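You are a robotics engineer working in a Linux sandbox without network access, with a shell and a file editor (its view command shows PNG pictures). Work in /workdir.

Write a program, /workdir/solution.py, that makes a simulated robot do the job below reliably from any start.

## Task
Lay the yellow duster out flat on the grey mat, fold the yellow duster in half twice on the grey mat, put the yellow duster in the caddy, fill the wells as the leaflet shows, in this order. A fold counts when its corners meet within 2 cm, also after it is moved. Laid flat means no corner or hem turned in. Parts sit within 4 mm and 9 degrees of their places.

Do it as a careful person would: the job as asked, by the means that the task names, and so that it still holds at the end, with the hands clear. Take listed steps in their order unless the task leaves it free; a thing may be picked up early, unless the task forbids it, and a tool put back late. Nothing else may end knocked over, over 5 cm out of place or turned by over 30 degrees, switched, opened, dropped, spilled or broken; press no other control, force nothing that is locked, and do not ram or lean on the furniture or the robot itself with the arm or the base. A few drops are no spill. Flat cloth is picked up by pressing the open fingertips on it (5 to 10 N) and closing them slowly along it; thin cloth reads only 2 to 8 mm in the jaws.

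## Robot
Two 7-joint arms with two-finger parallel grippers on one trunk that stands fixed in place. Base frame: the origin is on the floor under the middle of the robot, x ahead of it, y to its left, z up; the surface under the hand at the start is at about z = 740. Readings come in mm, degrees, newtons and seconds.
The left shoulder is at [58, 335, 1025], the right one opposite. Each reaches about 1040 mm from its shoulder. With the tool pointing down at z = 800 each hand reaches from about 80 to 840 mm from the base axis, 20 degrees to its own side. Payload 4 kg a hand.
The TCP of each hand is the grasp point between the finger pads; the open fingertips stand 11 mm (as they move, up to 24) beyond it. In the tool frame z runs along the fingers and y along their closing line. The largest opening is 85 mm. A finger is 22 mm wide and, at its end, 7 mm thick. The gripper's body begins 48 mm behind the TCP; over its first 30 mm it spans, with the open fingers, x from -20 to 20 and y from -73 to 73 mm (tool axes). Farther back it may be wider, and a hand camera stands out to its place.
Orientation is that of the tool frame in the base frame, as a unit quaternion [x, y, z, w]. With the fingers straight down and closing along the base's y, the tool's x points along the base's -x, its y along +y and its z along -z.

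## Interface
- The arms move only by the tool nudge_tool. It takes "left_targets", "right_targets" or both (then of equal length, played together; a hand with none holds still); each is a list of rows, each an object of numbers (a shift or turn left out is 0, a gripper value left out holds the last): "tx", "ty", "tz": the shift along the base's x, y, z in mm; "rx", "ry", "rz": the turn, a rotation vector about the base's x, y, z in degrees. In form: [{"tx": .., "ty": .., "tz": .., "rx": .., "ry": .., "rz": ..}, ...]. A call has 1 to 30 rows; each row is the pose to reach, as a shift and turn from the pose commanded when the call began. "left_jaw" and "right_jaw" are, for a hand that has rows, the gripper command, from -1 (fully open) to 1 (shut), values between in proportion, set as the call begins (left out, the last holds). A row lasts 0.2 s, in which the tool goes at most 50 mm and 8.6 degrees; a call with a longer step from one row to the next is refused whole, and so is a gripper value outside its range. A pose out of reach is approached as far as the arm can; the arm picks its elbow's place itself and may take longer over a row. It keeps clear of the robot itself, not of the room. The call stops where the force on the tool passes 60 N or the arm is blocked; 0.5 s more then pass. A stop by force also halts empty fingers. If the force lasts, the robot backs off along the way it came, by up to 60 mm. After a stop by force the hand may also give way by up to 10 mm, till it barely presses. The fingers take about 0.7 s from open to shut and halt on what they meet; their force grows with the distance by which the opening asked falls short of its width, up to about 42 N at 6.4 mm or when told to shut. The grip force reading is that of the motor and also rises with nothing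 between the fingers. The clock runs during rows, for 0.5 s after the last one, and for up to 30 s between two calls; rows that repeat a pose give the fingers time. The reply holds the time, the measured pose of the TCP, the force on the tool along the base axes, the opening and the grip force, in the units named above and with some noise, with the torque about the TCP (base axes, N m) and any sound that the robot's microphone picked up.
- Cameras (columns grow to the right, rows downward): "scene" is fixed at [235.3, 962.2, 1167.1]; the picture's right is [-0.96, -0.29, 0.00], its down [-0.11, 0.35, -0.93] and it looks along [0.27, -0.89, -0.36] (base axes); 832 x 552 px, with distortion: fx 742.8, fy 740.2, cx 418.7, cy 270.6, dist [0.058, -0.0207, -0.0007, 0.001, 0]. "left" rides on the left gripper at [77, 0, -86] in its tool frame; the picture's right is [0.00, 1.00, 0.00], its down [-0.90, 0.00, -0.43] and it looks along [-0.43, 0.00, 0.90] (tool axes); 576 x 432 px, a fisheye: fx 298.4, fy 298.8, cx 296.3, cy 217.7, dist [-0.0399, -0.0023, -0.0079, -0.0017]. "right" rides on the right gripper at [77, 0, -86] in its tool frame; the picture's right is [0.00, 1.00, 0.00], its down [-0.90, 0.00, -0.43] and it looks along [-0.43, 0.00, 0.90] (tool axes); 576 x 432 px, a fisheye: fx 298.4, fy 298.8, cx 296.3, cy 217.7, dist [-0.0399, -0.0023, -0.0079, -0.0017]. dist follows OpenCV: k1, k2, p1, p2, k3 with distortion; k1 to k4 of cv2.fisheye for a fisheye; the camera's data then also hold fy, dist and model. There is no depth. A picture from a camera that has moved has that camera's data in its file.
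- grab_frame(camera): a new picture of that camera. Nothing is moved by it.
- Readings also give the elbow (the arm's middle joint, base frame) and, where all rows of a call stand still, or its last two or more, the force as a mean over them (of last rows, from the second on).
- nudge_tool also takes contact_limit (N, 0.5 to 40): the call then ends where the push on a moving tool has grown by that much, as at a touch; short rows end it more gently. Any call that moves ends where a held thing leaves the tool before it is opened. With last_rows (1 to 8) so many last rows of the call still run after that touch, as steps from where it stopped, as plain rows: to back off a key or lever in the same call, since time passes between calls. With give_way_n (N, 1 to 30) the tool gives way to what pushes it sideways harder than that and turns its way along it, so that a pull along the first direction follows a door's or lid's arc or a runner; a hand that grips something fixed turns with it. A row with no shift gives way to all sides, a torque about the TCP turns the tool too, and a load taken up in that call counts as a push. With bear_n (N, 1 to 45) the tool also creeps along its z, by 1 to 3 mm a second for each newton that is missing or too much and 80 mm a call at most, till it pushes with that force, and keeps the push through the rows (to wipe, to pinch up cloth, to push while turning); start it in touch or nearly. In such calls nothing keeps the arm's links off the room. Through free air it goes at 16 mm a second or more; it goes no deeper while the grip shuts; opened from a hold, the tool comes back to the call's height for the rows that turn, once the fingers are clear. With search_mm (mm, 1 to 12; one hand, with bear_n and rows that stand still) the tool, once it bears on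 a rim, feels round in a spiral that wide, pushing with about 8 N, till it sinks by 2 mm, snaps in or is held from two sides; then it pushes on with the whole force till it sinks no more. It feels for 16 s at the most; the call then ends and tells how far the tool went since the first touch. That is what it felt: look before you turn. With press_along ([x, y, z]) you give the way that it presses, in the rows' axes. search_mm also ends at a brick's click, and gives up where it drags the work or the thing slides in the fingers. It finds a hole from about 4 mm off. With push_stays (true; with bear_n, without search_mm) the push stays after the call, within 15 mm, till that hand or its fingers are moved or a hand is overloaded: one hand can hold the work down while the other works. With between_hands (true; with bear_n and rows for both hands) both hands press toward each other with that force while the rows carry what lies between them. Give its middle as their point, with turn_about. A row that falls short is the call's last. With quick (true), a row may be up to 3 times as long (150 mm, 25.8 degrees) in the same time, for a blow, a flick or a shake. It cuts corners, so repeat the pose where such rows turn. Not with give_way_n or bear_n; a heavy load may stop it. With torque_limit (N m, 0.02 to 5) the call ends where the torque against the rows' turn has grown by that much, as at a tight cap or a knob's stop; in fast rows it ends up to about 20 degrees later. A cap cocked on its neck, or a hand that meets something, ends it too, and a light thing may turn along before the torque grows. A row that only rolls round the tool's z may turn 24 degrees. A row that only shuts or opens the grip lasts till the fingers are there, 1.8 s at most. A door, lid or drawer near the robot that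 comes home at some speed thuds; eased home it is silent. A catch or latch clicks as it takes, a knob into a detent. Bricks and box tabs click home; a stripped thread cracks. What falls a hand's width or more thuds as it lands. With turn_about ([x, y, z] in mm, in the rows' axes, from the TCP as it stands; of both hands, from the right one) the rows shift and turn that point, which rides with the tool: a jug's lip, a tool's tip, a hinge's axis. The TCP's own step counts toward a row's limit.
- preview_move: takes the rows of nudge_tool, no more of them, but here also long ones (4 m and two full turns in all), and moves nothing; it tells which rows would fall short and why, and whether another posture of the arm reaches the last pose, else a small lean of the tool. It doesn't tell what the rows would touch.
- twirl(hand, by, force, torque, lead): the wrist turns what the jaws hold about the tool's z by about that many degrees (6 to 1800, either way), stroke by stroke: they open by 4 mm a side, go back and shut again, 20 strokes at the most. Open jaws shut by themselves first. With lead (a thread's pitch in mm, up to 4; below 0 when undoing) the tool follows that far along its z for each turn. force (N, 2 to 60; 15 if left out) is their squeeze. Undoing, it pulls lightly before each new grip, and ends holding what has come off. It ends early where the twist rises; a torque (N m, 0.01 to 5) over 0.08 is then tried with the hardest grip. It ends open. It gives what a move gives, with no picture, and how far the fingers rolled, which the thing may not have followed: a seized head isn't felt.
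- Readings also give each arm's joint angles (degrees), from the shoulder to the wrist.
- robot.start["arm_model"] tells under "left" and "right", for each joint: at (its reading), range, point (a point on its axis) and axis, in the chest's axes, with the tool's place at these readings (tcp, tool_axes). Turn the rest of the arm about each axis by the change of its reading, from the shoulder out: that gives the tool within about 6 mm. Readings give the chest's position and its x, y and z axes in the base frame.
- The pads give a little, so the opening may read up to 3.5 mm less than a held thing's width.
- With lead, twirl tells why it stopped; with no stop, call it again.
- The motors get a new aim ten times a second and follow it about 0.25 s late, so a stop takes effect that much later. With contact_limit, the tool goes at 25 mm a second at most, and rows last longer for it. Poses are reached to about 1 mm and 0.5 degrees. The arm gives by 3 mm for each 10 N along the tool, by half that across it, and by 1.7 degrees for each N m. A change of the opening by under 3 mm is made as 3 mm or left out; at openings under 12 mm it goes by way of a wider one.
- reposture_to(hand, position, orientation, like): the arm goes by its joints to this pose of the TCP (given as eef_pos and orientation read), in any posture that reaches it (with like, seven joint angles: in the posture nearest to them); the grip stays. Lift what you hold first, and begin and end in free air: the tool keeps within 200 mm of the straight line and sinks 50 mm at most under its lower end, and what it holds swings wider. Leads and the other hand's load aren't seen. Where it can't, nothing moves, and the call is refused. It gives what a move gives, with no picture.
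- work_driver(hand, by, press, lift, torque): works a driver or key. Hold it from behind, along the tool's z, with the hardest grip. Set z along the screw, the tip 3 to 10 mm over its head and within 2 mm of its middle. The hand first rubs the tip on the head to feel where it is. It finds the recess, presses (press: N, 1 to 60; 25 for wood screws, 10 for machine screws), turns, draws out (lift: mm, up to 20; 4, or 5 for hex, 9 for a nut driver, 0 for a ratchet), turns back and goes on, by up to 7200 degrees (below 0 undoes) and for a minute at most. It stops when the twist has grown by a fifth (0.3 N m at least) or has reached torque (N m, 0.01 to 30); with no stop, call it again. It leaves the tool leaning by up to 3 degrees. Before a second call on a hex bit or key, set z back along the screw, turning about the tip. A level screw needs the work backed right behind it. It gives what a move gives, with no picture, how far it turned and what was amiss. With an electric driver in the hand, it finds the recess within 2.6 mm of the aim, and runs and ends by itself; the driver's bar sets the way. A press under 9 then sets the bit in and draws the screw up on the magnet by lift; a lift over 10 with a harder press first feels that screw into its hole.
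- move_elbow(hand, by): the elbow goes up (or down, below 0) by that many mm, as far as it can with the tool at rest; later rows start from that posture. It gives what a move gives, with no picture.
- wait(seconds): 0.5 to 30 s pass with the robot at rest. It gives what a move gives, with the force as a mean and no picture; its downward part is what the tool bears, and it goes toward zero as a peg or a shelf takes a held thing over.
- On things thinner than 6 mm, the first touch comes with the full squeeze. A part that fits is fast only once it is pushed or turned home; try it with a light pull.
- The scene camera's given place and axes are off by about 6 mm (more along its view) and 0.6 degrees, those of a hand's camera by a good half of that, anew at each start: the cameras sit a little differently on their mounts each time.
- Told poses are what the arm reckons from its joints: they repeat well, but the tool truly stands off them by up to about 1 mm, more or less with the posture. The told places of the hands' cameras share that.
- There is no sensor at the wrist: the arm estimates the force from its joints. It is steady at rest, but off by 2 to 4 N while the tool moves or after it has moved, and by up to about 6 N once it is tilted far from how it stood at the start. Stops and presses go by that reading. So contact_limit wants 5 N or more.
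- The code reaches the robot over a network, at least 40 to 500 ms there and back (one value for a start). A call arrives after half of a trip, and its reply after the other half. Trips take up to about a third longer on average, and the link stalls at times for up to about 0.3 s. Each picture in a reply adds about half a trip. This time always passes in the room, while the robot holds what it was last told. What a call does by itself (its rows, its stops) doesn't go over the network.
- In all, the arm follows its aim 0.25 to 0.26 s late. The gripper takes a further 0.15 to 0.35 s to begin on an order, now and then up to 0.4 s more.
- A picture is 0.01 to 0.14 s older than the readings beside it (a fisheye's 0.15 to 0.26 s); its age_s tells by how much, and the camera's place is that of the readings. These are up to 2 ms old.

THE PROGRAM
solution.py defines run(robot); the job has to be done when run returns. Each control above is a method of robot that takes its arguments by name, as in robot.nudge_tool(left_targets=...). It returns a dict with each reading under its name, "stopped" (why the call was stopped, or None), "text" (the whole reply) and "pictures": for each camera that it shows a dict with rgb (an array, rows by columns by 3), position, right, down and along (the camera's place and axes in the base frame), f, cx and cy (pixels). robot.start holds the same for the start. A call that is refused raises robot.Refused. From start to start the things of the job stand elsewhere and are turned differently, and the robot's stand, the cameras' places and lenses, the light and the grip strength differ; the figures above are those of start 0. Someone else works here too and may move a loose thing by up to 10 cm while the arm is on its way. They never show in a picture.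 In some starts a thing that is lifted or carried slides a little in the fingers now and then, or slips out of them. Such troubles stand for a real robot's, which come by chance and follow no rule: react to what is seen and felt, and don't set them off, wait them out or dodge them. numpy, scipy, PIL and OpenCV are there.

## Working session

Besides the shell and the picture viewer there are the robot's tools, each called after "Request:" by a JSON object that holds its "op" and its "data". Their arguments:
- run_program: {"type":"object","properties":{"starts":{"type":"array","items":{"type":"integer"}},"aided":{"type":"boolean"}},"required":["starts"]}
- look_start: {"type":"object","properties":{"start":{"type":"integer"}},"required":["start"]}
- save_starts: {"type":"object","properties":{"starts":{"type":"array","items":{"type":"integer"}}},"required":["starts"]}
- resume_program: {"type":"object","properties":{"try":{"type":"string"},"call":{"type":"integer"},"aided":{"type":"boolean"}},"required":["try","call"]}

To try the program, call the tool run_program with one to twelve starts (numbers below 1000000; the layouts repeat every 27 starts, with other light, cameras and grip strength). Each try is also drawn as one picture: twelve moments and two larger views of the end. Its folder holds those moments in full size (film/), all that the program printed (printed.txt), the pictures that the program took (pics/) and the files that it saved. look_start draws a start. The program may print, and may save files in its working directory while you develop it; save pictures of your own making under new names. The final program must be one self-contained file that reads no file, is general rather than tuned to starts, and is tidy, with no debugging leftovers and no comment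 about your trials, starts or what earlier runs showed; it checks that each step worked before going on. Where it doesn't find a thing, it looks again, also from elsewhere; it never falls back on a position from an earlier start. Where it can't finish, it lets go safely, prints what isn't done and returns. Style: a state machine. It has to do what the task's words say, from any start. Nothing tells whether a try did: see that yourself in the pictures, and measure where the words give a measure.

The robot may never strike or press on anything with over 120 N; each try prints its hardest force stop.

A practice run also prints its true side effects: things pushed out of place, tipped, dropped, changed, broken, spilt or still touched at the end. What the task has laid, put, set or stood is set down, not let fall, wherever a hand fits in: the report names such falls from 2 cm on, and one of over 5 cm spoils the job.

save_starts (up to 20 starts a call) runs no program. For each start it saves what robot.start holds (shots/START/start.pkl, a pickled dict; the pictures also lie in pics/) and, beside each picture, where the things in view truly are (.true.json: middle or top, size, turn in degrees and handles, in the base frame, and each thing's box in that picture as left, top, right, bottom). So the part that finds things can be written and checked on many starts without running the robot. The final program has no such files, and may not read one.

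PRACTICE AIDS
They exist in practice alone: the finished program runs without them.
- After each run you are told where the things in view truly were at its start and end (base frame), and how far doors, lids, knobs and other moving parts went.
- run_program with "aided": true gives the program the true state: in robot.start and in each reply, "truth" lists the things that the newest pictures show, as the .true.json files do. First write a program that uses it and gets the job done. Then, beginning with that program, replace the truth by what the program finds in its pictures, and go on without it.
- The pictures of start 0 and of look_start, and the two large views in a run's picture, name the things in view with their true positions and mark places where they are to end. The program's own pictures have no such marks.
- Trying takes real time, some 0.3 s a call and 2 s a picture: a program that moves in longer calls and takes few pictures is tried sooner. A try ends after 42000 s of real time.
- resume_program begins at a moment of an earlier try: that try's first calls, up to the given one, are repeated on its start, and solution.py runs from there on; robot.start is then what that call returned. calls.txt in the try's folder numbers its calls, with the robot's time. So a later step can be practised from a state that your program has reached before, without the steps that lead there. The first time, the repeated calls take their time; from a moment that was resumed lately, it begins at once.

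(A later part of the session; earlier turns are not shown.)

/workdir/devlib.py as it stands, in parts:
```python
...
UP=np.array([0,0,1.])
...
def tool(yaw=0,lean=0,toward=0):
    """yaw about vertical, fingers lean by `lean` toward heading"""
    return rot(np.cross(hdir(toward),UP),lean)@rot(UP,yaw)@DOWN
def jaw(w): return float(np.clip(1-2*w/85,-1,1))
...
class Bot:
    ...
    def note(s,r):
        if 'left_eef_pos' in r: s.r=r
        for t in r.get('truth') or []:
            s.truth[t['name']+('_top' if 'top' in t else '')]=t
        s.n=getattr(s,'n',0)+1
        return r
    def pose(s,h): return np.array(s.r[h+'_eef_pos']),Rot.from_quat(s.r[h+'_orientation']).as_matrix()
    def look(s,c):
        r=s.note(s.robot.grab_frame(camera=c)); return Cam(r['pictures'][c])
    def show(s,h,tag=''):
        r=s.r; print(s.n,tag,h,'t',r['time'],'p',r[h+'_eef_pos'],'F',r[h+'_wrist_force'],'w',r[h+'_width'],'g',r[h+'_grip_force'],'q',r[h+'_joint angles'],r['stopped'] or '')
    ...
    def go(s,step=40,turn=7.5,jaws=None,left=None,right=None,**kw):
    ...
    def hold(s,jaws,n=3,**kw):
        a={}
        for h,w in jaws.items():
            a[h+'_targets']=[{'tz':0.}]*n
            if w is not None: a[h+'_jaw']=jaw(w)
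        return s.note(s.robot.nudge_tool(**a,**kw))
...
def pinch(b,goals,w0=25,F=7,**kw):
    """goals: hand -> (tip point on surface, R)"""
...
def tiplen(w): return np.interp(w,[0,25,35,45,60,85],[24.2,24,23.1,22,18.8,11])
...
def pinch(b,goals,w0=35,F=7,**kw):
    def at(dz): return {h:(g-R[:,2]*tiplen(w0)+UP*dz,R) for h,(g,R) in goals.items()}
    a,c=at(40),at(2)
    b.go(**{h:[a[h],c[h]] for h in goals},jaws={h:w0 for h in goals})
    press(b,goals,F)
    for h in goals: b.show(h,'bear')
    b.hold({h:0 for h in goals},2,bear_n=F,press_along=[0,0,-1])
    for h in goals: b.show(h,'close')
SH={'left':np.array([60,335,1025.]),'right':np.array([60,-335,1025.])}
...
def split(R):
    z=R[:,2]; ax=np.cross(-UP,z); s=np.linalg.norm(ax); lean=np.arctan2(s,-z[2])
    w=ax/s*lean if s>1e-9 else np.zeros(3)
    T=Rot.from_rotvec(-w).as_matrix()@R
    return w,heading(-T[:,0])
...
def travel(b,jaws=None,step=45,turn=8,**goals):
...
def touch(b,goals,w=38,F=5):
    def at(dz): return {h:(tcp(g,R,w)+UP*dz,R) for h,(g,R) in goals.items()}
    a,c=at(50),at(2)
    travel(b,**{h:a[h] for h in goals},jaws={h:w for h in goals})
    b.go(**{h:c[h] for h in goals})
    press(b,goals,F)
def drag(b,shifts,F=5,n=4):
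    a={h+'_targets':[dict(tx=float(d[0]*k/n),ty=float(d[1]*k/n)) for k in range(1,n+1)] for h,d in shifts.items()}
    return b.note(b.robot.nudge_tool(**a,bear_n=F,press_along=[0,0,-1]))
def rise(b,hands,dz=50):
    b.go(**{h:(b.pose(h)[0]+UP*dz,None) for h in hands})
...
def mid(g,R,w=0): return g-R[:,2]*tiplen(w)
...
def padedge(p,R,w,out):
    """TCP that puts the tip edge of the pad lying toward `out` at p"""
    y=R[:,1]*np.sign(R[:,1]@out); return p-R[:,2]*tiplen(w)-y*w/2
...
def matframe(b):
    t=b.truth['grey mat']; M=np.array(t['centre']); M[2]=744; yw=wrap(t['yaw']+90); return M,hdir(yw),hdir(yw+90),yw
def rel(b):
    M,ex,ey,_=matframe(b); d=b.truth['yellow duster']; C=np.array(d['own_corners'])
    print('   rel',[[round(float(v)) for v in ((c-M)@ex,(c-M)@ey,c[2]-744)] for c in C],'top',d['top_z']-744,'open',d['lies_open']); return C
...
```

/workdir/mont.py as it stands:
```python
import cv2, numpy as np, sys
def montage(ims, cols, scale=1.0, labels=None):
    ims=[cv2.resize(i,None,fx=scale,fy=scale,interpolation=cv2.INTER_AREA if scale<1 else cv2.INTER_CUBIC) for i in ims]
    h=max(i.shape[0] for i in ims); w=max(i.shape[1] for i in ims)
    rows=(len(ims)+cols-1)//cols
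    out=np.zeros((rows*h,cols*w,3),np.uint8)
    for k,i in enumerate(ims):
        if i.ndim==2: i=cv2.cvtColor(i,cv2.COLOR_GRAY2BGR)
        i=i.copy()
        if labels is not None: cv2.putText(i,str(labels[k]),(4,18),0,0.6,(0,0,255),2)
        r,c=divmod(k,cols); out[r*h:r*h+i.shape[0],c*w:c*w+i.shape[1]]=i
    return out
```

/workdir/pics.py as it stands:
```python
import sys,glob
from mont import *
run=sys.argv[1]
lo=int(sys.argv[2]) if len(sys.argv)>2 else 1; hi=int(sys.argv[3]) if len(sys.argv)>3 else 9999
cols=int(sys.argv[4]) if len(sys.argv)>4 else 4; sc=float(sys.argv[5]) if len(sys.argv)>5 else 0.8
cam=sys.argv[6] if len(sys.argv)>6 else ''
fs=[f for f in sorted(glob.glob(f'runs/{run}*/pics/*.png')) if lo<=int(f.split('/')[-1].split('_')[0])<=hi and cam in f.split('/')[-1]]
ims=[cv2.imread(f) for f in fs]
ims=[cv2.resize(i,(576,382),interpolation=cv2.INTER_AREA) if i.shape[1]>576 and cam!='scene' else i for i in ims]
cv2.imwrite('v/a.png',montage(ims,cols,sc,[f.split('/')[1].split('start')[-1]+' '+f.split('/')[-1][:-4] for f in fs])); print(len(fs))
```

View /workdir/v/a.png

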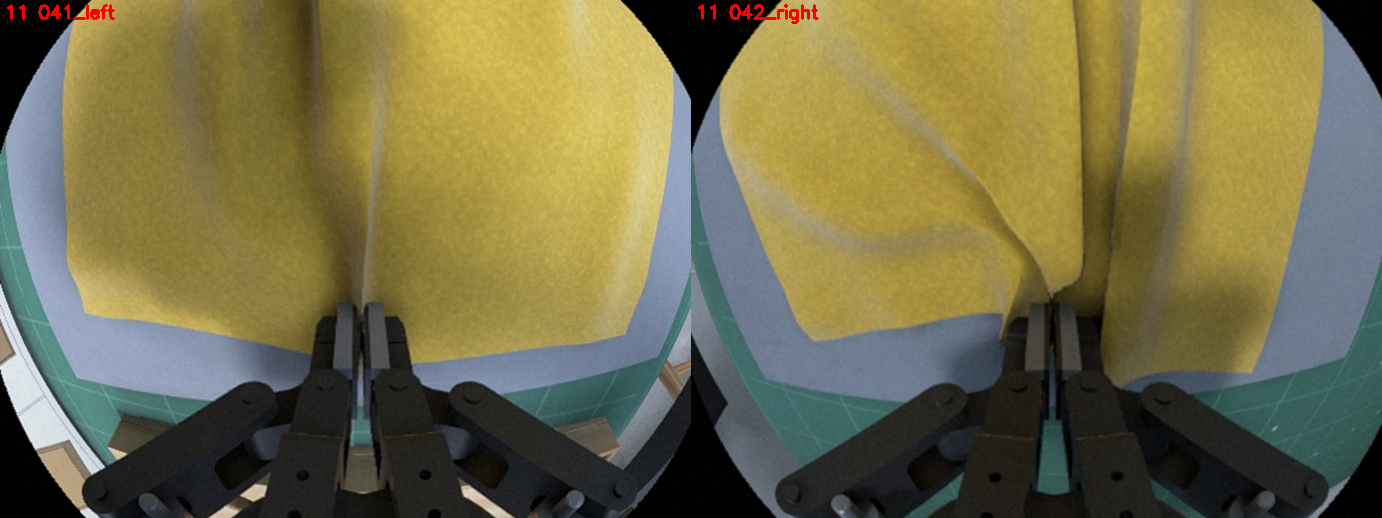

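```bash
cd /workdir; python - <<'E'
import glob,re
for f in sorted(glob.glob('runs/*/printed.txt')):
    last={}
    for l in open(f):
        m=re.match(r'\d+ (\S*(?: \d+)?) (left|right) t ([\d.]+) p \[(.*?)\] F \[(.*?)\] w ([-\d.]+) g ([-\d.]+)',l)
        if not m: continue
        tag,h,t,p,F,w,g=m.groups(); F=float(F.split(',')[2]); 
        if (tag=='close' or tag.startswith('sq')) and h in last:
            t0,F0,w0=last[h]; print(f[5:8],h[0],tag,'w0',w0,'F0',F0,'dt %.1f'%(float(t)-t0),'w',w,'g',g,'F',F,end=' | ')
        last[h]=(float(t),F,w)
E
```

```text
005 r close w0 35.1 F0 7.1 dt 1.7 w 25.9 g 2.1 F 8.0 | 005 r close w0 25.9 F0 8.0 dt 1.5 w 15.2 g 0.5 F 6.5 | 005 r close w0 15.2 F0 6.5 dt 1.5 w 0.0 g 32.3 F 5.0 | 006 r close w0 35.5 F0 7.7 dt 2.4 w 1.5 g 33.8 F 7.7 | 006 r close w0 35.5 F0 6.8 dt 1.7 w 23.3 g 2.1 F 7.4 | 006 r close w0 23.3 F0 7.4 dt 1.5 w 13.7 g 1.7 F 7.1 | 006 r close w0 13.7 F0 7.1 dt 5.8 w 3.7 g 8.8 F 6.9 | 006 r close w0 60.7 F0 6.3 dt 2.9 w 1.9 g 41.7 F 7.7 | 006 r close w0 60.3 F0 7.3 dt 2.2 w 44.4 g 0.6 F 7.1 | 006 r close w0 44.4 F0 7.1 dt 1.6 w 28.1 g 1.0 F 6.8 | 006 r close w0 28.1 F0 6.8 dt 1.9 w 13.7 g 2.0 F 7.6 | 006 r close w0 13.7 F0 7.6 dt 1.8 w 1.5 g 41.4 F 6.3 | 006 r close w0 44.8 F0 8.3 dt 3.1 w 1.9 g 42.2 F 9.5 | 006 r close w0 24.8 F0 9.3 dt 5.8 w 3.0 g 8.2 F 10.6 | 007 r close w0 25.2 F0 2.2 dt 1.4 w 0.0 g 26.4 F 2.8 | 007 r close w0 24.8 F0 5.5 dt 2.2 w 0.0 g 12.8 F 8.1 | 007 r close w0 24.9 F0 7.7 dt 2.5 w 0.0 g 31.5 F 6.6 | 007 r close w0 24.8 F0 2.1 dt 1.4 w 0.0 g 22.8 F 2.5 | 008 r close w0 40.3 F0 7.9 dt 2.5 w 0.0 g 11.7 F 6.7 | 008 r close w0 35.3 F0 7.5 dt 2.5 w 0.0 g 15.3 F 5.9 | 008 r close w0 32.4 F0 8.7 dt 5.9 w 1.4 g 2.1 F 8.9 | 008 r close w0 40.7 F0 9.1 dt 5.9 w 1.4 g 3.9 F 6.8 | 008 r close w0 51.1 F0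 8.6 dt 5.9 w 2.9 g 5.1 F 7.0 | 008 r close w0 45.4 F0 5.5 dt 5.9 w 3.6 g 2.4 F 6.6 | 009 r close w0 38.2 F0 7.8 dt 5.8 w 3.2 g 2.7 F 7.0 | 009 r close w0 38.1 F0 8.4 dt 2.6 w 2.1 g 34.6 F 6.9 | 009 r close w0 38.4 F0 8.8 dt 1.8 w 1.9 g 37.5 F 6.5 | 010 r close w0 38.1 F0 7.1 dt 5.9 w 2.1 g 7.8 F 7.2 | 010 l close w0 38.4 F0 0.2 dt 2.0 w 0.0 g 28.0 F 0.7 | 010 r close w0 38.4 F0 6.1 dt 6.0 w 1.9 g 12.9 F 6.9 | 010 l close w0 38.1 F0 0.9 dt 1.8 w 0.0 g 29.7 F 1.8 | 011 r close w0 38.1 F0 6.3 dt 1.8 w 2.1 g 38.6 F 7.9 | 011 l close w0 38.1 F0 5.0 dt 6.0 w 2.7 g 7.7 F 7.6 | 011 r close w0 38.4 F0 6.6 dt 1.8 w 1.9 g 37.8 F 6.7 | 011 l close w0 38.1 F0 5.2 dt 5.9 w 2.5 g 7.2 F 6.6 | 012 l close w0 38.1 F0 6.1 dt 6.0 w 0.0 g 0.7 F 6.3 | 012 r close w0 38.1 F0 8.4 dt 6.0 w 1.9 g 11.4 F 6.5 | 013 r close w0 38.1 F0 5.7 dt 2.4 w 1.5 g 38.6 F 7.3 | 013 l close w0 38.4 F0 5.8 dt 6.0 w 2.1 g 9.9 F 7.0 | 013 r close w0 38.4 F0 5.9 dt 6.0 w 1.9 g 9.1 F 7.0 | 013 l close w0 38.1 F0 5.0 dt 5.9 w 1.9 g 10.5 F 6.8 | 014 l close w0 37.2 F0 7.2 dt 6.0 w 2.1 g 13.4 F 6.9 | 014 r close w0 38.1 F0 7.3 dt 6.0 w 0.0 g 3.0 F 7.0 | 015 l close w0 37.2 F0 4.9 dt 6.0 w 2.7 g 8.2 F 6.9 | 015 r close w0 37.5 F0 6.5 dt 6.0 w 4.5 g 10.0 F 6.7 | 016 l close w0 37.2 F0 6.0 dt 2.3 w 1.5 g 38.8 F 1.2 | 016 r close w0 38.1 F0 8.0 dt 2.3 w 0.0 g 31.3 F 0.0 | 017 l close w0 37.5 F0 8.5 dt 5.9 w 2.4 g 7.0 F 8.0 | 017 r close w0 37.5 F0 9.2 dt 5.9 w 2.1 g 13.8 F 7.5 | 018 l close w0 40.5 F0 6.2 dt 2.5 w 2.1 g 38.7 F 8.6 | 019 r close w0 44.1 F0 9.0 dt 6.0 w 4.5 g 5.7 F 7.1 | 020 r close w0 52.5 F0 8.1 dt 4.3 w 9.3 g 38.4 F 8.3 | 021 l close w0 52.5 F0 6.4 dt 7.8 w 2.7 g 7.5 F 8.8 | 021 r close w0 37.2 F0 7.4 dt 2.2 w 6.9 g 27.7 F 7.1 | 022 l close w0 37.2 F0 7.2 dt 6.0 w 2.1 g 12.9 F 6.2 | 022 r close w0 37.5 F0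 8.2 dt 6.0 w 0.0 g 1.2 F 7.0 | 024 l close w0 62.4 F0 7.3 dt 5.9 w 2.1 g 15.3 F 6.7 | 024 r close w0 62.7 F0 8.8 dt 5.9 w 2.1 g 7.7 F 8.1 | 026 l close w0 37.5 F0 8.3 dt 5.9 w 2.4 g 9.9 F 6.7 | 026 r close w0 37.5 F0 9.2 dt 5.9 w 2.1 g 13.7 F 9.2 | 030 r sq 34 w0 44.7 F0 10.4 dt 1.8 w 35.1 g 4.7 F 7.0 | 030 r sq 24 w0 35.1 F0 7.0 dt 1.7 w 24.9 g 4.2 F 7.5 | 030 r sq 14 w0 24.9 F0 7.5 dt 1.7 w 15.3 g 5.5 F 5.9 | 030 r sq 0 w0 15.3 F0 5.9 dt 2.2 w 1.5 g 38.5 F 6.5 | 035 l sq 33 w0 44.1 F0 4.2 dt 1.7 w 33.6 g 1.4 F 4.1 | 035 l sq 22 w0 33.6 F0 4.1 dt 1.7 w 20.7 g 2.6 F 5.8 | 035 l sq 11 w0 20.7 F0 5.8 dt 1.8 w 11.1 g 1.5 F 5.7 | 035 l sq 0 w0 11.1 F0 5.7 dt 2.2 w 3.3 g 10.0 F 5.1 | 036 l sq 62 w0 78.3 F0 5.9 dt 2.5 w 62.7 g 4.5 F 7.7 | 036 l sq 48 w0 62.7 F0 7.7 dt 2.5 w 49.2 g 3.9 F 7.5 | 036 l sq 34 w0 49.2 F0 7.5 dt 2.3 w 33.6 g 1.4 F 7.3 | 036 l sq 20 w0 33.6 F0 7.3 dt 2.4 w 20.4 g 3.2 F 8.6 | 036 l sq 0 w0 20.4 F0 8.6 dt 3.1 w 3.3 g 25.1 F 7.6 | 038 l close w0 37.5 F0 8.6 dt 5.9 w 2.1 g 10.8 F 6.5 | 038 r close w0 37.5 F0 8.6 dt 5.9 w 2.1 g 13.2 F 7.1 | 044 l close w0 37.2 F0 6.9 dt 5.9 w 2.1 g 9.6 F 6.8 | 044 r close w0 37.5 F0 8.7 dt 5.9 w 2.1 g 15.0 F 7.0 | 045 l close w0 37.2 F0 7.9 dt 5.9 w 2.4 g 6.3 F 6.4 | 045 r close w0 38.1 F0 8.5 dt 5.9 w 3.6 g 6.9 F 6.6 | 046 l close w0 44.4 F0 6.7 dt 6.0 w 2.1 g 13.5 F 5.9 | 046 r close w0 44.7 F0 8.9 dt 6.0 w 2.1 g 38.7 F 5.7 | 047 l close w0 37.2 F0 5.7 dt 5.9 w 2.1 g 10.8 F 6.3 | 047 r close w0 38.1 F0 8.1 dt 5.9 w 1.5 g 1.9 F 5.4 | 048 l close w0 50.4 F0 9.4 dt 3.1 w 2.1 g 38.8 F 8.9 | 048 r close w0 50.7 F0 11.0 dt 3.1 w 2.1 g 38.6 F 8.9 | 
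```

```bash
cd /workdir; cat > solution.py <<'E'
import sys; sys.path.insert(0,'/workdir')
from devlib import *
def run(robot):
    b=Bot(robot); b.hold({'left':None},1); b.look('left')
    M,ex,ey,yw=matframe(b); C=rel(b); ic=17
    D=lambda v: dict(zip(SH,v)); sg=D((1,-1))
    R=lambda h,l=0,d=0: tool(yw+d+180-90*sg[h],l,yw+180)
    def cur():
        b.look('left'); return np.array(b.truth['yellow duster']['own_corners'])
    def st(tag,t0):
        r=b.r; d=(cur()-C)@ex; print(tag,'dt %.1f'%(r['time']-t0),'L',-round(d[1]),round(d[2]),'R',-round(d[0]),round(d[3]),[(r[h+'_width'],r[h+'_grip_force'],r[h+'_wrist_force'][2],r[h+'_eef_pos'][2]) for h in SH])
    for F,steps,bear in ((7,(40,36,32,28,24,20,16,12,0),1),(7,(38,32,26,20,14,0),0),(4,(36,28,20,12,0),1),(11,(36,28,20,12,0),1)):
        g=D(((C[1]+C[2])/2-ey*ic,(C[0]+C[3])/2+ey*ic))
        for h in SH: g[h][2]=745
        touch(b,{h:(g[h],R(h)) for h in SH},44,F); print('F',F,bear); st(44,0)
        p0={h:b.pose(h)[0] for h in SH}; w0=44
        for w in steps:
            t0=b.r['time']
            if bear: b.hold({h:w for h in SH},1,bear_n=F,press_along=[0,0,-1])
            else:
                a={h+'_targets':[dict(tz=float(tiplen(w)-tiplen(w0)))] for h in SH}; w0=w
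                b.note(robot.nudge_tool(**a,left_jaw=jaw(w),right_jaw=jaw(w)))
            st(w,t0)
        if F==7 and bear: print(b.r['text'][:700])
        for w in (14,24,34,44):
            b.hold({h:w for h in SH},1,bear_n=7,press_along=[0,0,-1])
        st('open',0); rise(b,SH,30); C=cur(); rel(b)
E
```

```text
(no output)
```

Request:
{"op": "resume_program", "data": {"try": "013_start11", "call": 23, "aided": true}}

```text
start 11: the program ran to its end; ended at 152 s after 96 calls; force stops 0; side effects: none; picture: runs/049_start11/film.png
truly, at the start (base frame, mm): yellow duster middle [735.0, -456.0, 741.0], its own corners [[940.0, -536.0, 741.0], [815.0, -261.0, 742.0], [538.0, -385.0, 741.0], [680.0, -540.0, 749.0]], 98% lying open; grey mat top [595.0, -100.0, 744.0], turned -86.0 degrees; caddy top [531.0, 220.0, 746.0], turned -90.0 degrees; caddy middle [580.0, 220.0, 755.0], turned -90.0 degrees; silver paint bottle middle [399.0, 395.0, 755.0], turned -94.0 degrees; gold paint bottle middle [690.0, 477.0, 783.0], turned -159.0 degrees; black paint bottle middle [715.0, 368.0, 783.0], turned -123.0 degrees; white glue bottle middle [648.0, 558.0, 757.0], turned -7.0 degrees; red paint dauber middle [423.0, 445.0, 770.0], turned -60.0 degrees; blue paint dauber middle [628.0, 443.0, 776.0], turned 170.0 degrees; green paint dauber middle [520.0, 338.0, 769.0], turned 103.0 degrees; orange paint dauber middle [580.0, 337.0, 770.0], turned 56.0 degrees; grey mat middle [595.0, -100.0, 742.0], turned -86.0 degrees; bottle board middle [595.0, 422.0, 743.0], turned -93.0 degrees
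truly, at the end (base frame, mm): yellow duster middle [598.0, -101.0, 747.0], its own corners [[737.0, -251.0, 745.0], [724.0, 50.0, 746.0], [459.0, 38.0, 745.0], [495.0, -258.0, 745.0]], 88% lying open; grey mat top [595.0, -100.0, 744.0], turned -86.0 degrees; caddy top [531.0, 220.0, 746.0], turned -90.0 degrees; caddy middle [580.0, 220.0, 755.0], turned -90.0 degrees; silver paint bottle middle [399.0, 395.0, 755.0], turned -94.0 degrees; gold paint bottle middle [690.0, 477.0, 783.0], turned -159.0 degrees; black paint bottle middle [715.0, 368.0, 783.0], turned -123.0 degrees; white glue bottle middle [648.0, 558.0, 757.0], turned -7.0 degrees; red paint dauber middle [423.0, 445.0, 770.0], turned -60.0 degrees; blue paint dauber middle [628.0, 443.0, 776.0], turned 170.0 degrees; green paint dauber middle [520.0, 338.0, 769.0], turned 103.0 degrees; orange paint dauber middle [580.0, 337.0, 770.0], turned 56.0 degrees; grey mat middle [595.0, -100.0, 742.0], turned -86.0 degrees; caddy leaflet middle [908.0, 171.0, 873.0], turned -87.0 degrees; bottle board middle [595.0, 422.0, 743.0], turned -93.0 degrees
[603.2, -230.8, 769.4]
right_orientation: [0.683, 0.731, 0.0, 0.003]
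right_wrist_force: [-0.8, -0.7, 6.9]
right_torque: [0.32, 0.21, 0.17]
right_width: 2.4
right_grip_force: 8.2
right_joint angles: [1.8, 51.5, -15.2, 82.8, 16.4, 47.7, 71.3]
right_elbow: [388.0, -325.0, 1288.2]
left joints allow a turn about the tool's z of: [150.0, -270.0]
right joints allow a turn about the tool's z o
open dt 73.9 L 11 13 R 15 21 [(44.4, 0.0, 5.4, 766.8), (44.1, 0.2, 6.4, 766.9)]
   rel [[133, -160, 1], [140, 140, 1], [-133, 153, 1], [-131, -144, 1]] top 15.0 open 0.92
F 7 0
44 dt 79.3 L 0 0 R 0 1 [(44.4, 0.8, 7.1, 767.0), (44.4, 1.9, 8.8, 766.9)]
38 dt 2.2 L 0 0 R 0 1 [(38.4, 0.1, 6.2, 767.8), (38.4, 4.2, 8.7, 768.0)]
32 dt 2.5 L 0 2 R 0 0 [(31.5, 0.1, 5.4, 768.6), (32.1, 2.7, 7.0, 768.6)]
26 dt 2.2 L 0 2 R 0 0 [(26.1, 2.6, 7.1, 768.9), (26.1, 0.9, 7.5, 769.1)]
20 dt 2.6 L 0 2 R -1 3 [(19.5, 2.3, 6.6, 769.2), (10.8, 0.2, 8.5, 769.6)]
14 dt 1.7 L 0 6 R -1 3 [(14.4, 2.2, 6.4, 769.4), (14.4, 3.1, 9.0, 769.5)]
0 dt 6.2 L 0 6 R -1 5 [(2.4, 8.2, 4.9, 769.1), (2.1, 39.2, 7.8, 769.3)]
open dt 103.0 L 0 6 R -1 5 [(44.4, 0.1, 5.8, 766.9), (44.1, 0.0, 5.1, 766.8)]
   rel [[134, -159, 1], [140, 140, 1], [-127, 153, 1], [-127, -144, 1]] top 16.0 open 0.91
F 4 1
44 dt 108.3 L 0 0 R 0 1 [(44.4, 0.5, 3.1, 767.8), (44.1, 1.1, 7.2, 767.1)]
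36 dt 2.2 L 0 0 R 0 0 [(34.5, 0.6, 4.6, 768.3), (34.8, 2.0, 4.4, 768.3)]
28 dt 2.3 L -1 0 R 0 1 [(28.5, 0.0, 4.9, 768.7), (27.9, 2.2, 4.6, 769.0)]
20 dt 2.2 L 0 0 R 0 2 [(18.3, 1.3, 4.0, 769.3), (18.3, 2.0, 5.7, 769.5)]
12 dt 2.1 L 5 0 R -2 2 [(11.7, 0.3, 3.5, 769.5), (12.0, 1.0, 4.1, 769.6)]
0 dt 2.4 L 6 0 R -3 3 [(2.1, 38.7, 4.2, 769.1), (2.1, 39.3, 5.1, 769.4)]
open dt 125.5 L 6 0 R -3 3 [(44.1, 0.2, 7.1, 767.0), (44.7, 0.0, 4.8, 766.7)]
   rel [[137, -156, 1], [134, 144, 1], [-127, 152, 1], [-124, -146, 1]] top 17.0 open 0.9
F 11 1
44 dt 130.7 L -1 0 R 0 0 [(44.1, 1.6, 10.3, 766.9), (44.7, 2.9, 11.2, 767.0)]
36 dt 1.8 L -1 0 R 0 0 [(36.3, 4.6, 11.9, 768.2), (36.3, 5.4, 12.9, 768.0)]
28 dt 2.4 L -1 -1 R -1 3 [(27.3, 3.9, 12.0, 768.9), (24.9, 0.6, 9.6, 769.1)]
20 dt 1.7 L -1 -1 R -1 4 [(20.1, 3.2, 11.7, 769.1), (19.2, 4.3, 11.1, 769.4)]
12 dt 1.7 L -1 1 R 1 9 [(10.8, 2.9, 11.0, 769.2), (12.3, 3.9, 12.3, 769.6)]
0 dt 6.1 L -5 1 R 7 14 [(3.3, 5.9, 11.0, 769.2), (4.8, 8.6, 10.8, 769.5)]
open dt 150.2 L -5 1 R 7 14 [(44.7, 0.1, 6.2, 766.8), (44.7, 0.1, 5.2, 766.7)]
   rel [[131, -161, 1], [139, 141, 2], [-126, 147, 1], [-111, -151, 1]] top 25.0 open 0.88
```

```bash
cd /workdir; head -30 runs/049_start11/printed.txt | cut -c1-170
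```

```text
   rel [[148, -158, 1], [151, 144, 2], [-145, 157, 1], [-151, -140, 1]] top 5.0 open 1.0
F 7 1
44 dt 48.0 L -1 0 R 0 0 [(44.4, 0.9, 6.9, 767.1), (44.7, 1.9, 9.2, 766.8)]
40 dt 1.7 L 0 0 R 0 0 [(41.1, 3.4, 7.9, 767.5), (40.5, 2.4, 5.1, 767.4)]
36 dt 1.7 L 0 2 R 3 2 [(36.9, 2.9, 7.1, 767.9), (36.3, 3.9, 8.1, 767.9)]
32 dt 1.8 L 0 2 R 5 3 [(32.7, 3.6, 8.7, 768.5), (32.4, 3.2, 6.7, 768.6)]
28 dt 1.7 L 1 4 R 7 6 [(28.8, 2.8, 6.8, 768.7), (28.5, 3.9, 7.4, 768.9)]
24 dt 1.7 L 3 5 R 10 8 [(24.3, 1.9, 6.9, 769.0), (24.0, 2.2, 8.5, 769.1)]
20 dt 1.8 L 5 7 R 10 9 [(19.5, 1.8, 7.2, 769.2), (20.7, 2.4, 6.4, 769.2)]
16 dt 1.5 L 6 8 R 12 11 [(16.5, 2.1, 6.7, 769.4), (16.5, 2.7, 6.7, 769.3)]
12 dt 1.7 L 7 8 R 14 14 [(12.0, 1.5, 7.4, 769.4), (12.3, 2.5, 7.5, 769.4)]
0 dt 6.1 L 12 13 R 15 21 [(2.1, 38.8, 7.1, 769.3), (2.4, 8.2, 6.9, 769.4)]
time: 67.7
left_eef_pos: [589.3, 31.7, 769.3]
left_orientation: [0.73, -0.683, 0.005, -0.001]
left_wrist_force: [0.4, -0.4, 7.1]
left_torque: [-0.17, -0.04, 0.13]
left_width: 2.1
left_grip_force: 38.8
left_joint angles: [27.9, 56.0, -2.8, 69.4, 2.9, 54.1, 55.1]
left_elbow: [371.1, 172.0, 1260.3]
right_eef_pos: [603.2, -230.8, 769.4]
right_orientation: [0.683, 0.731, 0.0, 0.003]
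right_wrist_force: [-0.8, -0.7, 6.9]
right_torque: [0.32, 0.21, 0.17]
right_width: 2.4
right_grip_force: 8.2
right_joint angles: [1.8, 51.5, -15.2, 82.8, 16.4, 47.7, 71.3]
right_elbow: [388.0, -325.0, 1288.2]
left joints allow a turn about the tool's z of: [150.0, -270.0]
```

```bash
cd /workdir; cat >> devlib.py <<'E'
def gather(b,goals,w0=46,F=7,step=4.5):
    touch(b,goals,w0,F)
    for w in np.linspace(w0,13,int(round((w0-13)/step))+1)[1:]:
        b.hold({h:w for h in goals},1,bear_n=F,press_along=[0,0,-1])
    b.go(**{h:(b.pose(h)[0]+UP*1.2,None) for h in goals}); t=b.r['time']
    b.hold({h:0 for h in goals},1)
    print('gather dt %.1f'%(b.r['time']-t),[(b.r[h+'_width'],b.r[h+'_grip_force'],b.r[h+'_wrist_force'][2],b.r[h+'_eef_pos'][2]) for h in goals])
E
cp runs/048_start11/solution.py . ; python - <<'E'
s=open('solution.py').read()
s=s.replace("pinch(b,{h:(g[h],R(h,0,-3)) for h in SH},50,9)","gather(b,{h:(g[h],R(h,0,-3)) for h in SH})")
s=s.replace("L=151-21","L=151-17")
open('solution.py','w').write(s)
E
```

```text
(no output)
```

Request:
{"op": "resume_program", "data": {"try": "013_start11", "call": 23, "aided": true}}

```text
start 11: the program ran to its end; ended at 101 s after 46 calls; force stops 0; side effects: none; picture: runs/050_start11/film.png
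truly, at the start (base frame, mm): yellow duster middle [735.0, -456.0, 741.0], its own corners [[940.0, -536.0, 741.0], [815.0, -261.0, 742.0], [538.0, -385.0, 741.0], [680.0, -540.0, 749.0]], 98% lying open; grey mat top [595.0, -100.0, 744.0], turned -86.0 degrees; caddy top [531.0, 220.0, 746.0], turned -90.0 degrees; caddy middle [580.0, 220.0, 755.0], turned -90.0 degrees; silver paint bottle middle [399.0, 395.0, 755.0], turned -94.0 degrees; gold paint bottle middle [690.0, 477.0, 783.0], turned -159.0 degrees; black paint bottle middle [715.0, 368.0, 783.0], turned -123.0 degrees; white glue bottle middle [648.0, 558.0, 757.0], turned -7.0 degrees; red paint dauber middle [423.0, 445.0, 770.0], turned -60.0 degrees; blue paint dauber middle [628.0, 443.0, 776.0], turned 170.0 degrees; green paint dauber middle [520.0, 338.0, 769.0], turned 103.0 degrees; orange paint dauber middle [580.0, 337.0, 770.0], turned 56.0 degrees; grey mat middle [595.0, -100.0, 742.0], turned -86.0 degrees; bottle board middle [595.0, 422.0, 743.0], turned -93.0 degrees
truly, at the end (base frame, mm): yellow duster middle [510.0, -139.0, 746.0], its own corners [[453.0, -298.0, 745.0], [438.0, 2.0, 745.0], [422.0, 0.0, 745.0], [454.0, -297.0, 746.0]], 52% lying open; grey mat top [595.0, -100.0, 744.0], turned -86.0 degrees; caddy top [531.0, 220.0, 746.0], turned -90.0 degrees; caddy middle [580.0, 220.0, 755.0], turned -90.0 degrees; silver paint bottle middle [399.0, 395.0, 755.0], turned -94.0 degrees; gold paint bottle middle [690.0, 477.0, 783.0], turned -159.0 degrees; black paint bottle middle [715.0, 368.0, 783.0], turned -123.0 degrees; white glue bottle middle [648.0, 558.0, 757.0], turned -7.0 degrees; red paint dauber middle [423.0, 445.0, 770.0], turned -60.0 degrees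; blue paint dauber middle [628.0, 443.0, 776.0], turned 170.0 degrees; green paint dauber middle [520.0, 338.0, 769.0], turned 103.0 degrees; orange paint dauber middle [580.0, 337.0, 770.0], turned 56.0 degrees; grey mat middle [595.0, -100.0, 742.0], turned -86.0 degrees; bottle board middle [595.0, 422.0, 743.0], turned -93.0 degrees; caddy leaflet middle [908.0, 171.0, 873.0], turned -87.0 degrees
   rel [[148, -158, 1], [151, 144, 2], [-145, 157, 1], [-151, -140, 1]] top 5.0 open 1.0
gather dt 5.7 [(2.1, 6.1, 5.3, 769.2), (2.1, 38.5, 3.7, 769.3)]
   rel [[131, -159, 1], [139, 140, 1], [-131, 154, 1], [-131, -143, 1]] top 15.0 open 0.92
   rel [[-159, -187, 21], [-164, 111, 18], [-170, 125, 34], [-176, -168, 27]] top 169.0 open 0.1
   rel [[-158, -188, 1], [-149, 113, 1], [-154, 122, 1], [-159, -171, 1]] top 94.0 open 0.29
   rel [[-155, -188, 1], [-149, 113, 1], [-152, 123, 1], [-151, -174, 2]] top 22.0 open 0.51
   rel [[-155, -188, 1], [-150, 113, 1], [-151, 123, 1], [-150, -174, 2]] top 19.0 open 0.52
33  right t 89.9 p [477.3, -260.1, 769.5] F [-0.3, -0.4, 3.6] w 0.0 g 31.4 q [-1.0, 40.7, -15.1, 109.7, 18.4, 32.5, 67.6] 
drag -4.966846833457051 -13.686870808661038
35  right t 91.8 p [474.1, -272.9, 769.8] F [0.8, 1.9, 2.7] w 0.0 g 31.1 q [-3.0, 40.2, -15.3, 111.1, 18.9, 31.3, 69.1] 
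   rel [[-155, -188, 1], [-150, 113, 1], [-165, 112, 1], [-153, -188, 2]] top 21.0 open 0.52
   rel [[-155, -188, 1], [-150, 113, 1], [-165, 112, 1], [-153, -187, 2]] top 21.0 open 0.52
41  right t 97.2 p [475.9, -273.6, 769.6] F [-2.7, -0.6, 5.8] w 0.0 g 31.0 q [-3.2, 40.1, -15.3, 111.5, 19.4, 30.5, 68.5] 
drag -2.0648845742637736 -0.8580511027715736
43  right t 99.1 p [474.5, -274.1, 769.8] F [1.5, 0.8, 1.1] w 0.0 g 31.4 q [-3.2, 39.9, -15.3, 111.9, 19.5, 30.1, 68.5] 
   rel [[-155, -188, 1], [-150, 113, 1], [-165, 112, 1], [-154, -188, 2]] top 21.0 open 0.52
   rel [[-155, -188, 1], [-150, 113, 1], [-166, 112, 1], [-154, -187, 2]] top 21.0 open 0.52
```

```bash
cd /workdir; python pics.py 050 43 99 5 0.55
```

```text
15
```

View /workdir/v/a.png

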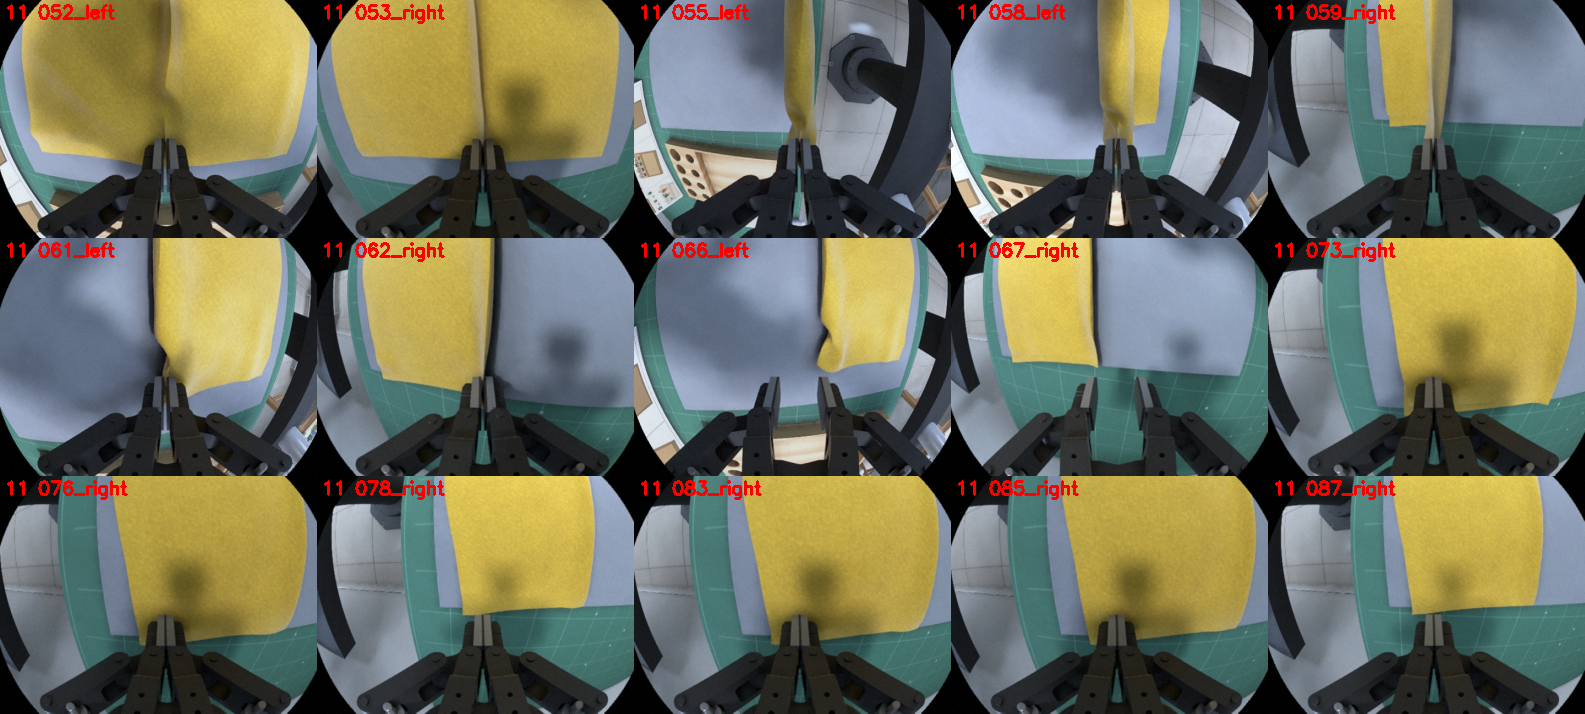

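```bash
cd /workdir; grep -n "" runs/050_start11/calls.txt | sed -n 44,54p; python pics.py 036 1 200 6 0.45; cp v/a.png v/b.png; python - <<'E'
import cv2,numpy as np
from mont import montage
ims=[]
for n,(x,y) in (('066_left',(370,190)),('067_right',(60,170)),('073_right',(200,220))):
    im=cv2.imread(f'runs/050_start11/pics/{n}.png')[y:y+100,x:x+140].astype(float)
    g=im[...,1]; lo,hi=np.percentile(g[im[...,0]<im[...,2]*.6],[1,99]); ims.append(np.repeat(np.clip((g-lo)/(hi-lo)*255,0,255)[...,None],3,2).astype('uint8'))
cv2.imwrite('v/a.png',montage(ims,3,3.5,['']*3))
E
```

```text
44:44 74.8 s grab_frame
45:45 75.1 s grab_frame
46:46 78.2 s nudge_tool
47:47 78.5 s grab_frame
48:48 78.9 s grab_frame
49:49 80.6 s nudge_tool
50:50 82.7 s nudge_tool
51:51 83.0 s grab_frame
52:52 83.3 s grab_frame
53:53 85.8 s nudge_tool
54:54 87.4 s nudge_tool
19
```

View /workdir/v/a.png

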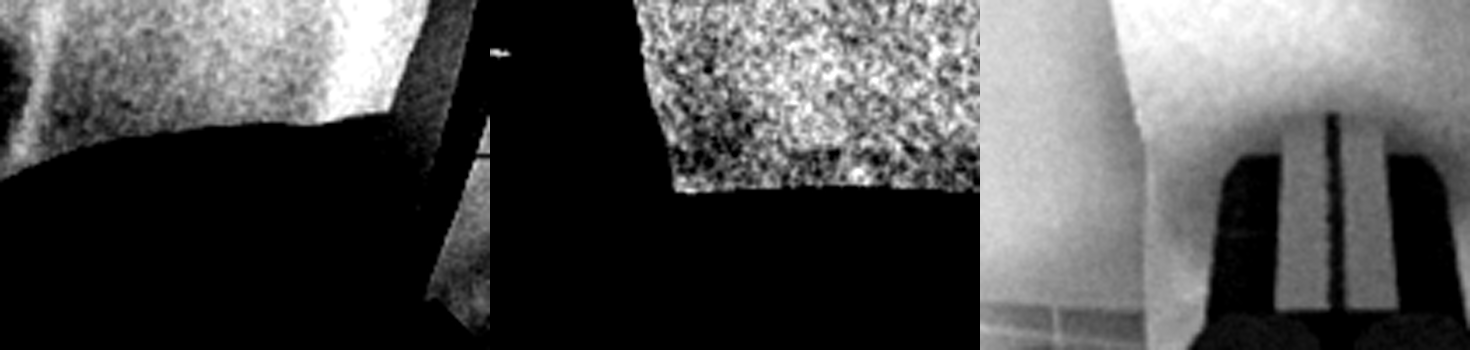

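View /workdir/v/b.png

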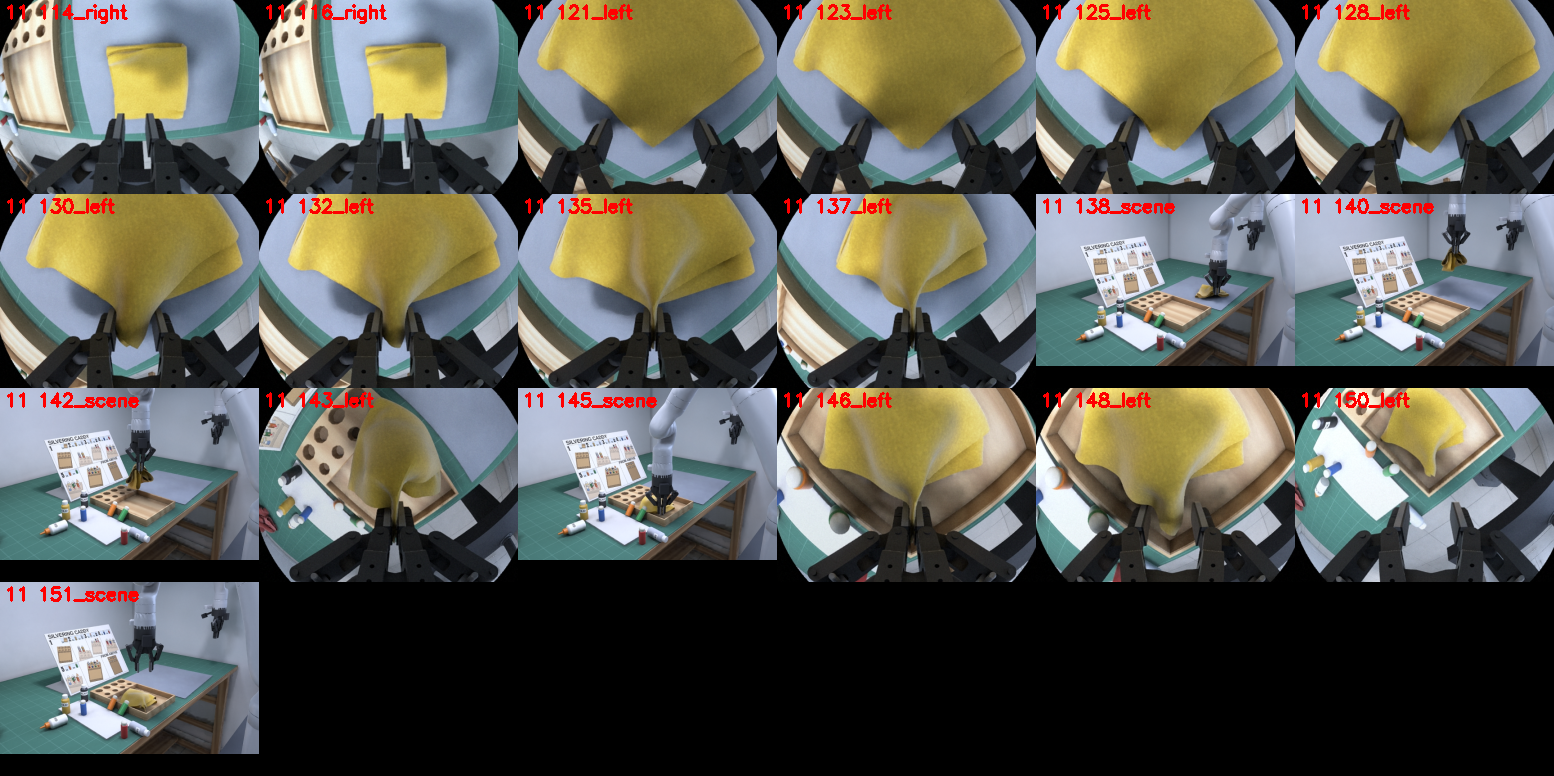

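```bash
cd /workdir; cat > solution.py <<'E'
import sys; sys.path.insert(0,'/workdir')
from devlib import *
def scoop(b,E,inw,R,lam,w=44):
    z0=-4+7*np.sin(np.radians(lam))
    at=lambda x,z,w=w: {h:(padedge(E[h]+inw*x+UP*(z+z0),R[h],w,-inw),R[h]) for h in E}
    travel(b,**at(-13,35),jaws={h:w for h in E}); b.go(**at(-13,-.8),step=6)
    for h in E: b.show(h)
    for x,z in ((0,-.5),(3,3.5),(14,17)):
        b.go(**at(x,z),step=1.5); b.look(h); rel(b)
    for w in (28,14,0):
        b.go(**at(x+2,z,w),step=3,jaws={h:w for h in E})
    for h in E: b.show(h); b.look(h); assert b.r[h+'_width']>1.8
    return rel(b)
def run(robot):
    b=Bot(robot); b.hold({'left':None},1); b.look('left')
    M,ex,ey,yw=matframe(b); C=rel(b)
    D=lambda v: dict(zip(SH,v)); sg=D((1,-1)); K=D((2,3)); T=D((1,0))
    R=lambda h,l=0,d=0: tool(yw+d+180-90*sg[h],l,yw+180)
    g={h:C[K[h]]+ex*22-ey*22*sg[h] for h in SH}
    for h in SH: g[h][2]=746
    touch(b,{h:(g[h],R(h)) for h in SH},0,3)
    drag(b,{h:(C[T[h]]-C[K[h]])*[1,1,0] for h in SH},3,4); b.look('left'); rel(b)
    rise(b,SH,50); b.look('left'); b.look('right'); C=rel(b)
    h='right'; E={h:M-ey*180+ex*((C[0]-M)@ex+62)}
    travel(b,left=(M+[-40,420,260],tool(180)))
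    C=scoop(b,E,ey,{h:tool(yw+180,10,yw+90)},10)
    p,R0=b.pose(h); g=p+R0[:,2]*24; g[2]=745; R=lambda l: tool(yw+180,l,yw-90)
    e=((C[1]+C[2])-(C[0]+C[3]))/2; D=((C[1]+C[2])/2-g)@ey; dx=e@ex; print('D',D,dx)
    at=lambda y,z,l: (mid(g+ey*y+ex*dx*y/D+UP*z,R(l)),R(l))
    b.go(right=[at(30,65,0),at(90,85,10)],step=12,turn=5); b.look(h); rel(b)
    b.go(right=[at(D-110,80,15),at(D-50,55,20),at(D-15,25,25)],step=12,turn=5); b.look(h); rel(b)
    b.go(right=[at(D-8,10,25)],step=8,turn=5); b.look(h); rel(b); b.show(h)
    b.go(right=[at(D+4,13,25)],jaws={h:30},step=4); b.look(h); rel(b)
    b.go(right=[at(D+22,16,25),at(D+40,80,10)],step=12,turn=5); b.look('scene')
    travel(b,right=(M+[-90,40,170],tool(180))); b.look(h); rel(b)
E
```

```text
(no output)
```

Request:
{"op": "resume_program", "data": {"try": "050_start11", "call": 50, "aided": true}}

```text
start 11: the program ran to its end; ended at 132 s after 35 calls; force stops 0; side effects: none; picture: runs/051_start11/film.png
truly, at the start (base frame, mm): yellow duster middle [735.0, -456.0, 741.0], its own corners [[940.0, -536.0, 741.0], [815.0, -261.0, 742.0], [538.0, -385.0, 741.0], [680.0, -540.0, 749.0]], 98% lying open; grey mat top [595.0, -100.0, 744.0], turned -86.0 degrees; caddy top [531.0, 220.0, 746.0], turned -90.0 degrees; caddy middle [580.0, 220.0, 755.0], turned -90.0 degrees; silver paint bottle middle [399.0, 395.0, 755.0], turned -94.0 degrees; gold paint bottle middle [690.0, 477.0, 783.0], turned -159.0 degrees; black paint bottle middle [715.0, 368.0, 783.0], turned -123.0 degrees; white glue bottle middle [648.0, 558.0, 757.0], turned -7.0 degrees; red paint dauber middle [423.0, 445.0, 770.0], turned -60.0 degrees; blue paint dauber middle [628.0, 443.0, 776.0], turned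 170.0 degrees; green paint dauber middle [520.0, 338.0, 769.0], turned 103.0 degrees; orange paint dauber middle [580.0, 337.0, 770.0], turned 56.0 degrees; grey mat middle [595.0, -100.0, 742.0], turned -86.0 degrees; bottle board middle [595.0, 422.0, 743.0], turned -93.0 degrees
truly, at the end (base frame, mm): yellow duster middle [507.0, -61.0, 750.0], its own corners [[435.0, 11.0, 759.0], [438.0, 2.0, 745.0], [432.0, 5.0, 746.0], [446.0, 11.0, 751.0]], 26% lying open; grey mat top [595.0, -100.0, 744.0], turned -86.0 degrees; caddy top [531.0, 220.0, 746.0], turned -90.0 degrees; caddy middle [580.0, 220.0, 755.0], turned -90.0 degrees; silver paint bottle middle [399.0, 395.0, 755.0], turned -94.0 degrees; gold paint bottle middle [690.0, 477.0, 783.0], turned -159.0 degrees; black paint bottle middle [715.0, 368.0, 783.0], turned -123.0 degrees; white glue bottle middle [648.0, 558.0, 757.0], turned -7.0 degrees; red paint dauber middle [423.0, 445.0, 770.0], turned -60.0 degrees; blue paint dauber middle [628.0, 443.0, 776.0], turned 170.0 degrees; green paint dauber middle [520.0, 338.0, 769.0], turned 103.0 degrees; orange paint dauber middle [580.0, 337.0, 770.0], turned 56.0 degrees; grey mat middle [595.0, -100.0, 742.0], turned -86.0 degrees; bottle board middle [595.0, 422.0, 743.0], turned -93.0 degrees; caddy leaflet middle [908.0, 171.0, 873.0], turned -87.0 degrees
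   rel [[-155, -188, 1], [-150, 113, 1], [-151, 123, 1], [-150, -174, 2]] top 19.0 open 0.52
   rel [[-156, -189, 1], [-150, 113, 1], [-147, 115, 7], [-154, -187, 2]] top 23.0 open 0.5
   rel [[-156, -189, 1], [-150, 113, 1], [-152, 114, 1], [-152, -185, 2]] top 18.0 open 0.51
13  right t 102.0 p [513.8, -281.2, 766.2] F [0.2, -0.1, 2.9] w 44.4 g 0.1 q [-2.6, 42.8, -2.7, 104.2, -14.4, 34.6, 16.7] 
   rel [[-156, -189, 1], [-150, 113, 1], [-152, 114, 1], [-152, -185, 2]] top 18.0 open 0.51
   rel [[-154, -188, 1], [-150, 113, 1], [-152, 114, 1], [-152, -184, 2]] top 18.0 open 0.51
   rel [[-154, -181, 23], [-150, 113, 1], [-152, 114, 1], [-151, -178, 21]] top 23.0 open 0.5
22  right t 114.7 p [513.6, -274.2, 782.5] F [0.3, 1.7, -1.0] w 2.1 g 38.8 q [-1.1, 40.8, -2.2, 103.8, -13.9, 36.8, 14.9] 
   rel [[-154, -179, 22], [-150, 113, 1], [-152, 114, 1], [-150, -176, 21]] top 25.0 open 0.5
D 277.3391468603412 0.7768784057297655
   rel [[-150, -50, 86], [-150, 113, 1], [-152, 114, 1], [-130, -39, 74]] top 92.0 open 0.39
   rel [[-154, 111, 29], [-150, 113, 1], [-153, 115, 1], [-134, 116, 7]] top 36.0 open 0.26
   rel [[-152, 121, 20], [-150, 113, 1], [-155, 114, 1], [-136, 118, 8]] top 34.0 open 0.25
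29  right t 124.7 p [494.6, 9.0, 777.1] F [2.6, -1.5, 0.1] w 2.1 g 38.6 q [55.4, 61.8, 17.7, 61.9, 3.3, 74.2, -41.8] 
   rel [[-152, 122, 15], [-150, 113, 1], [-155, 116, 2], [-141, 121, 7]] top 35.0 open 0.26
   rel [[-152, 122, 15], [-150, 113, 1], [-155, 116, 2], [-141, 121, 7]] top 35.0 open 0.26
```

```bash
cd /workdir; python pics.py 051 70 199 5 0.55
```

```text
13
```

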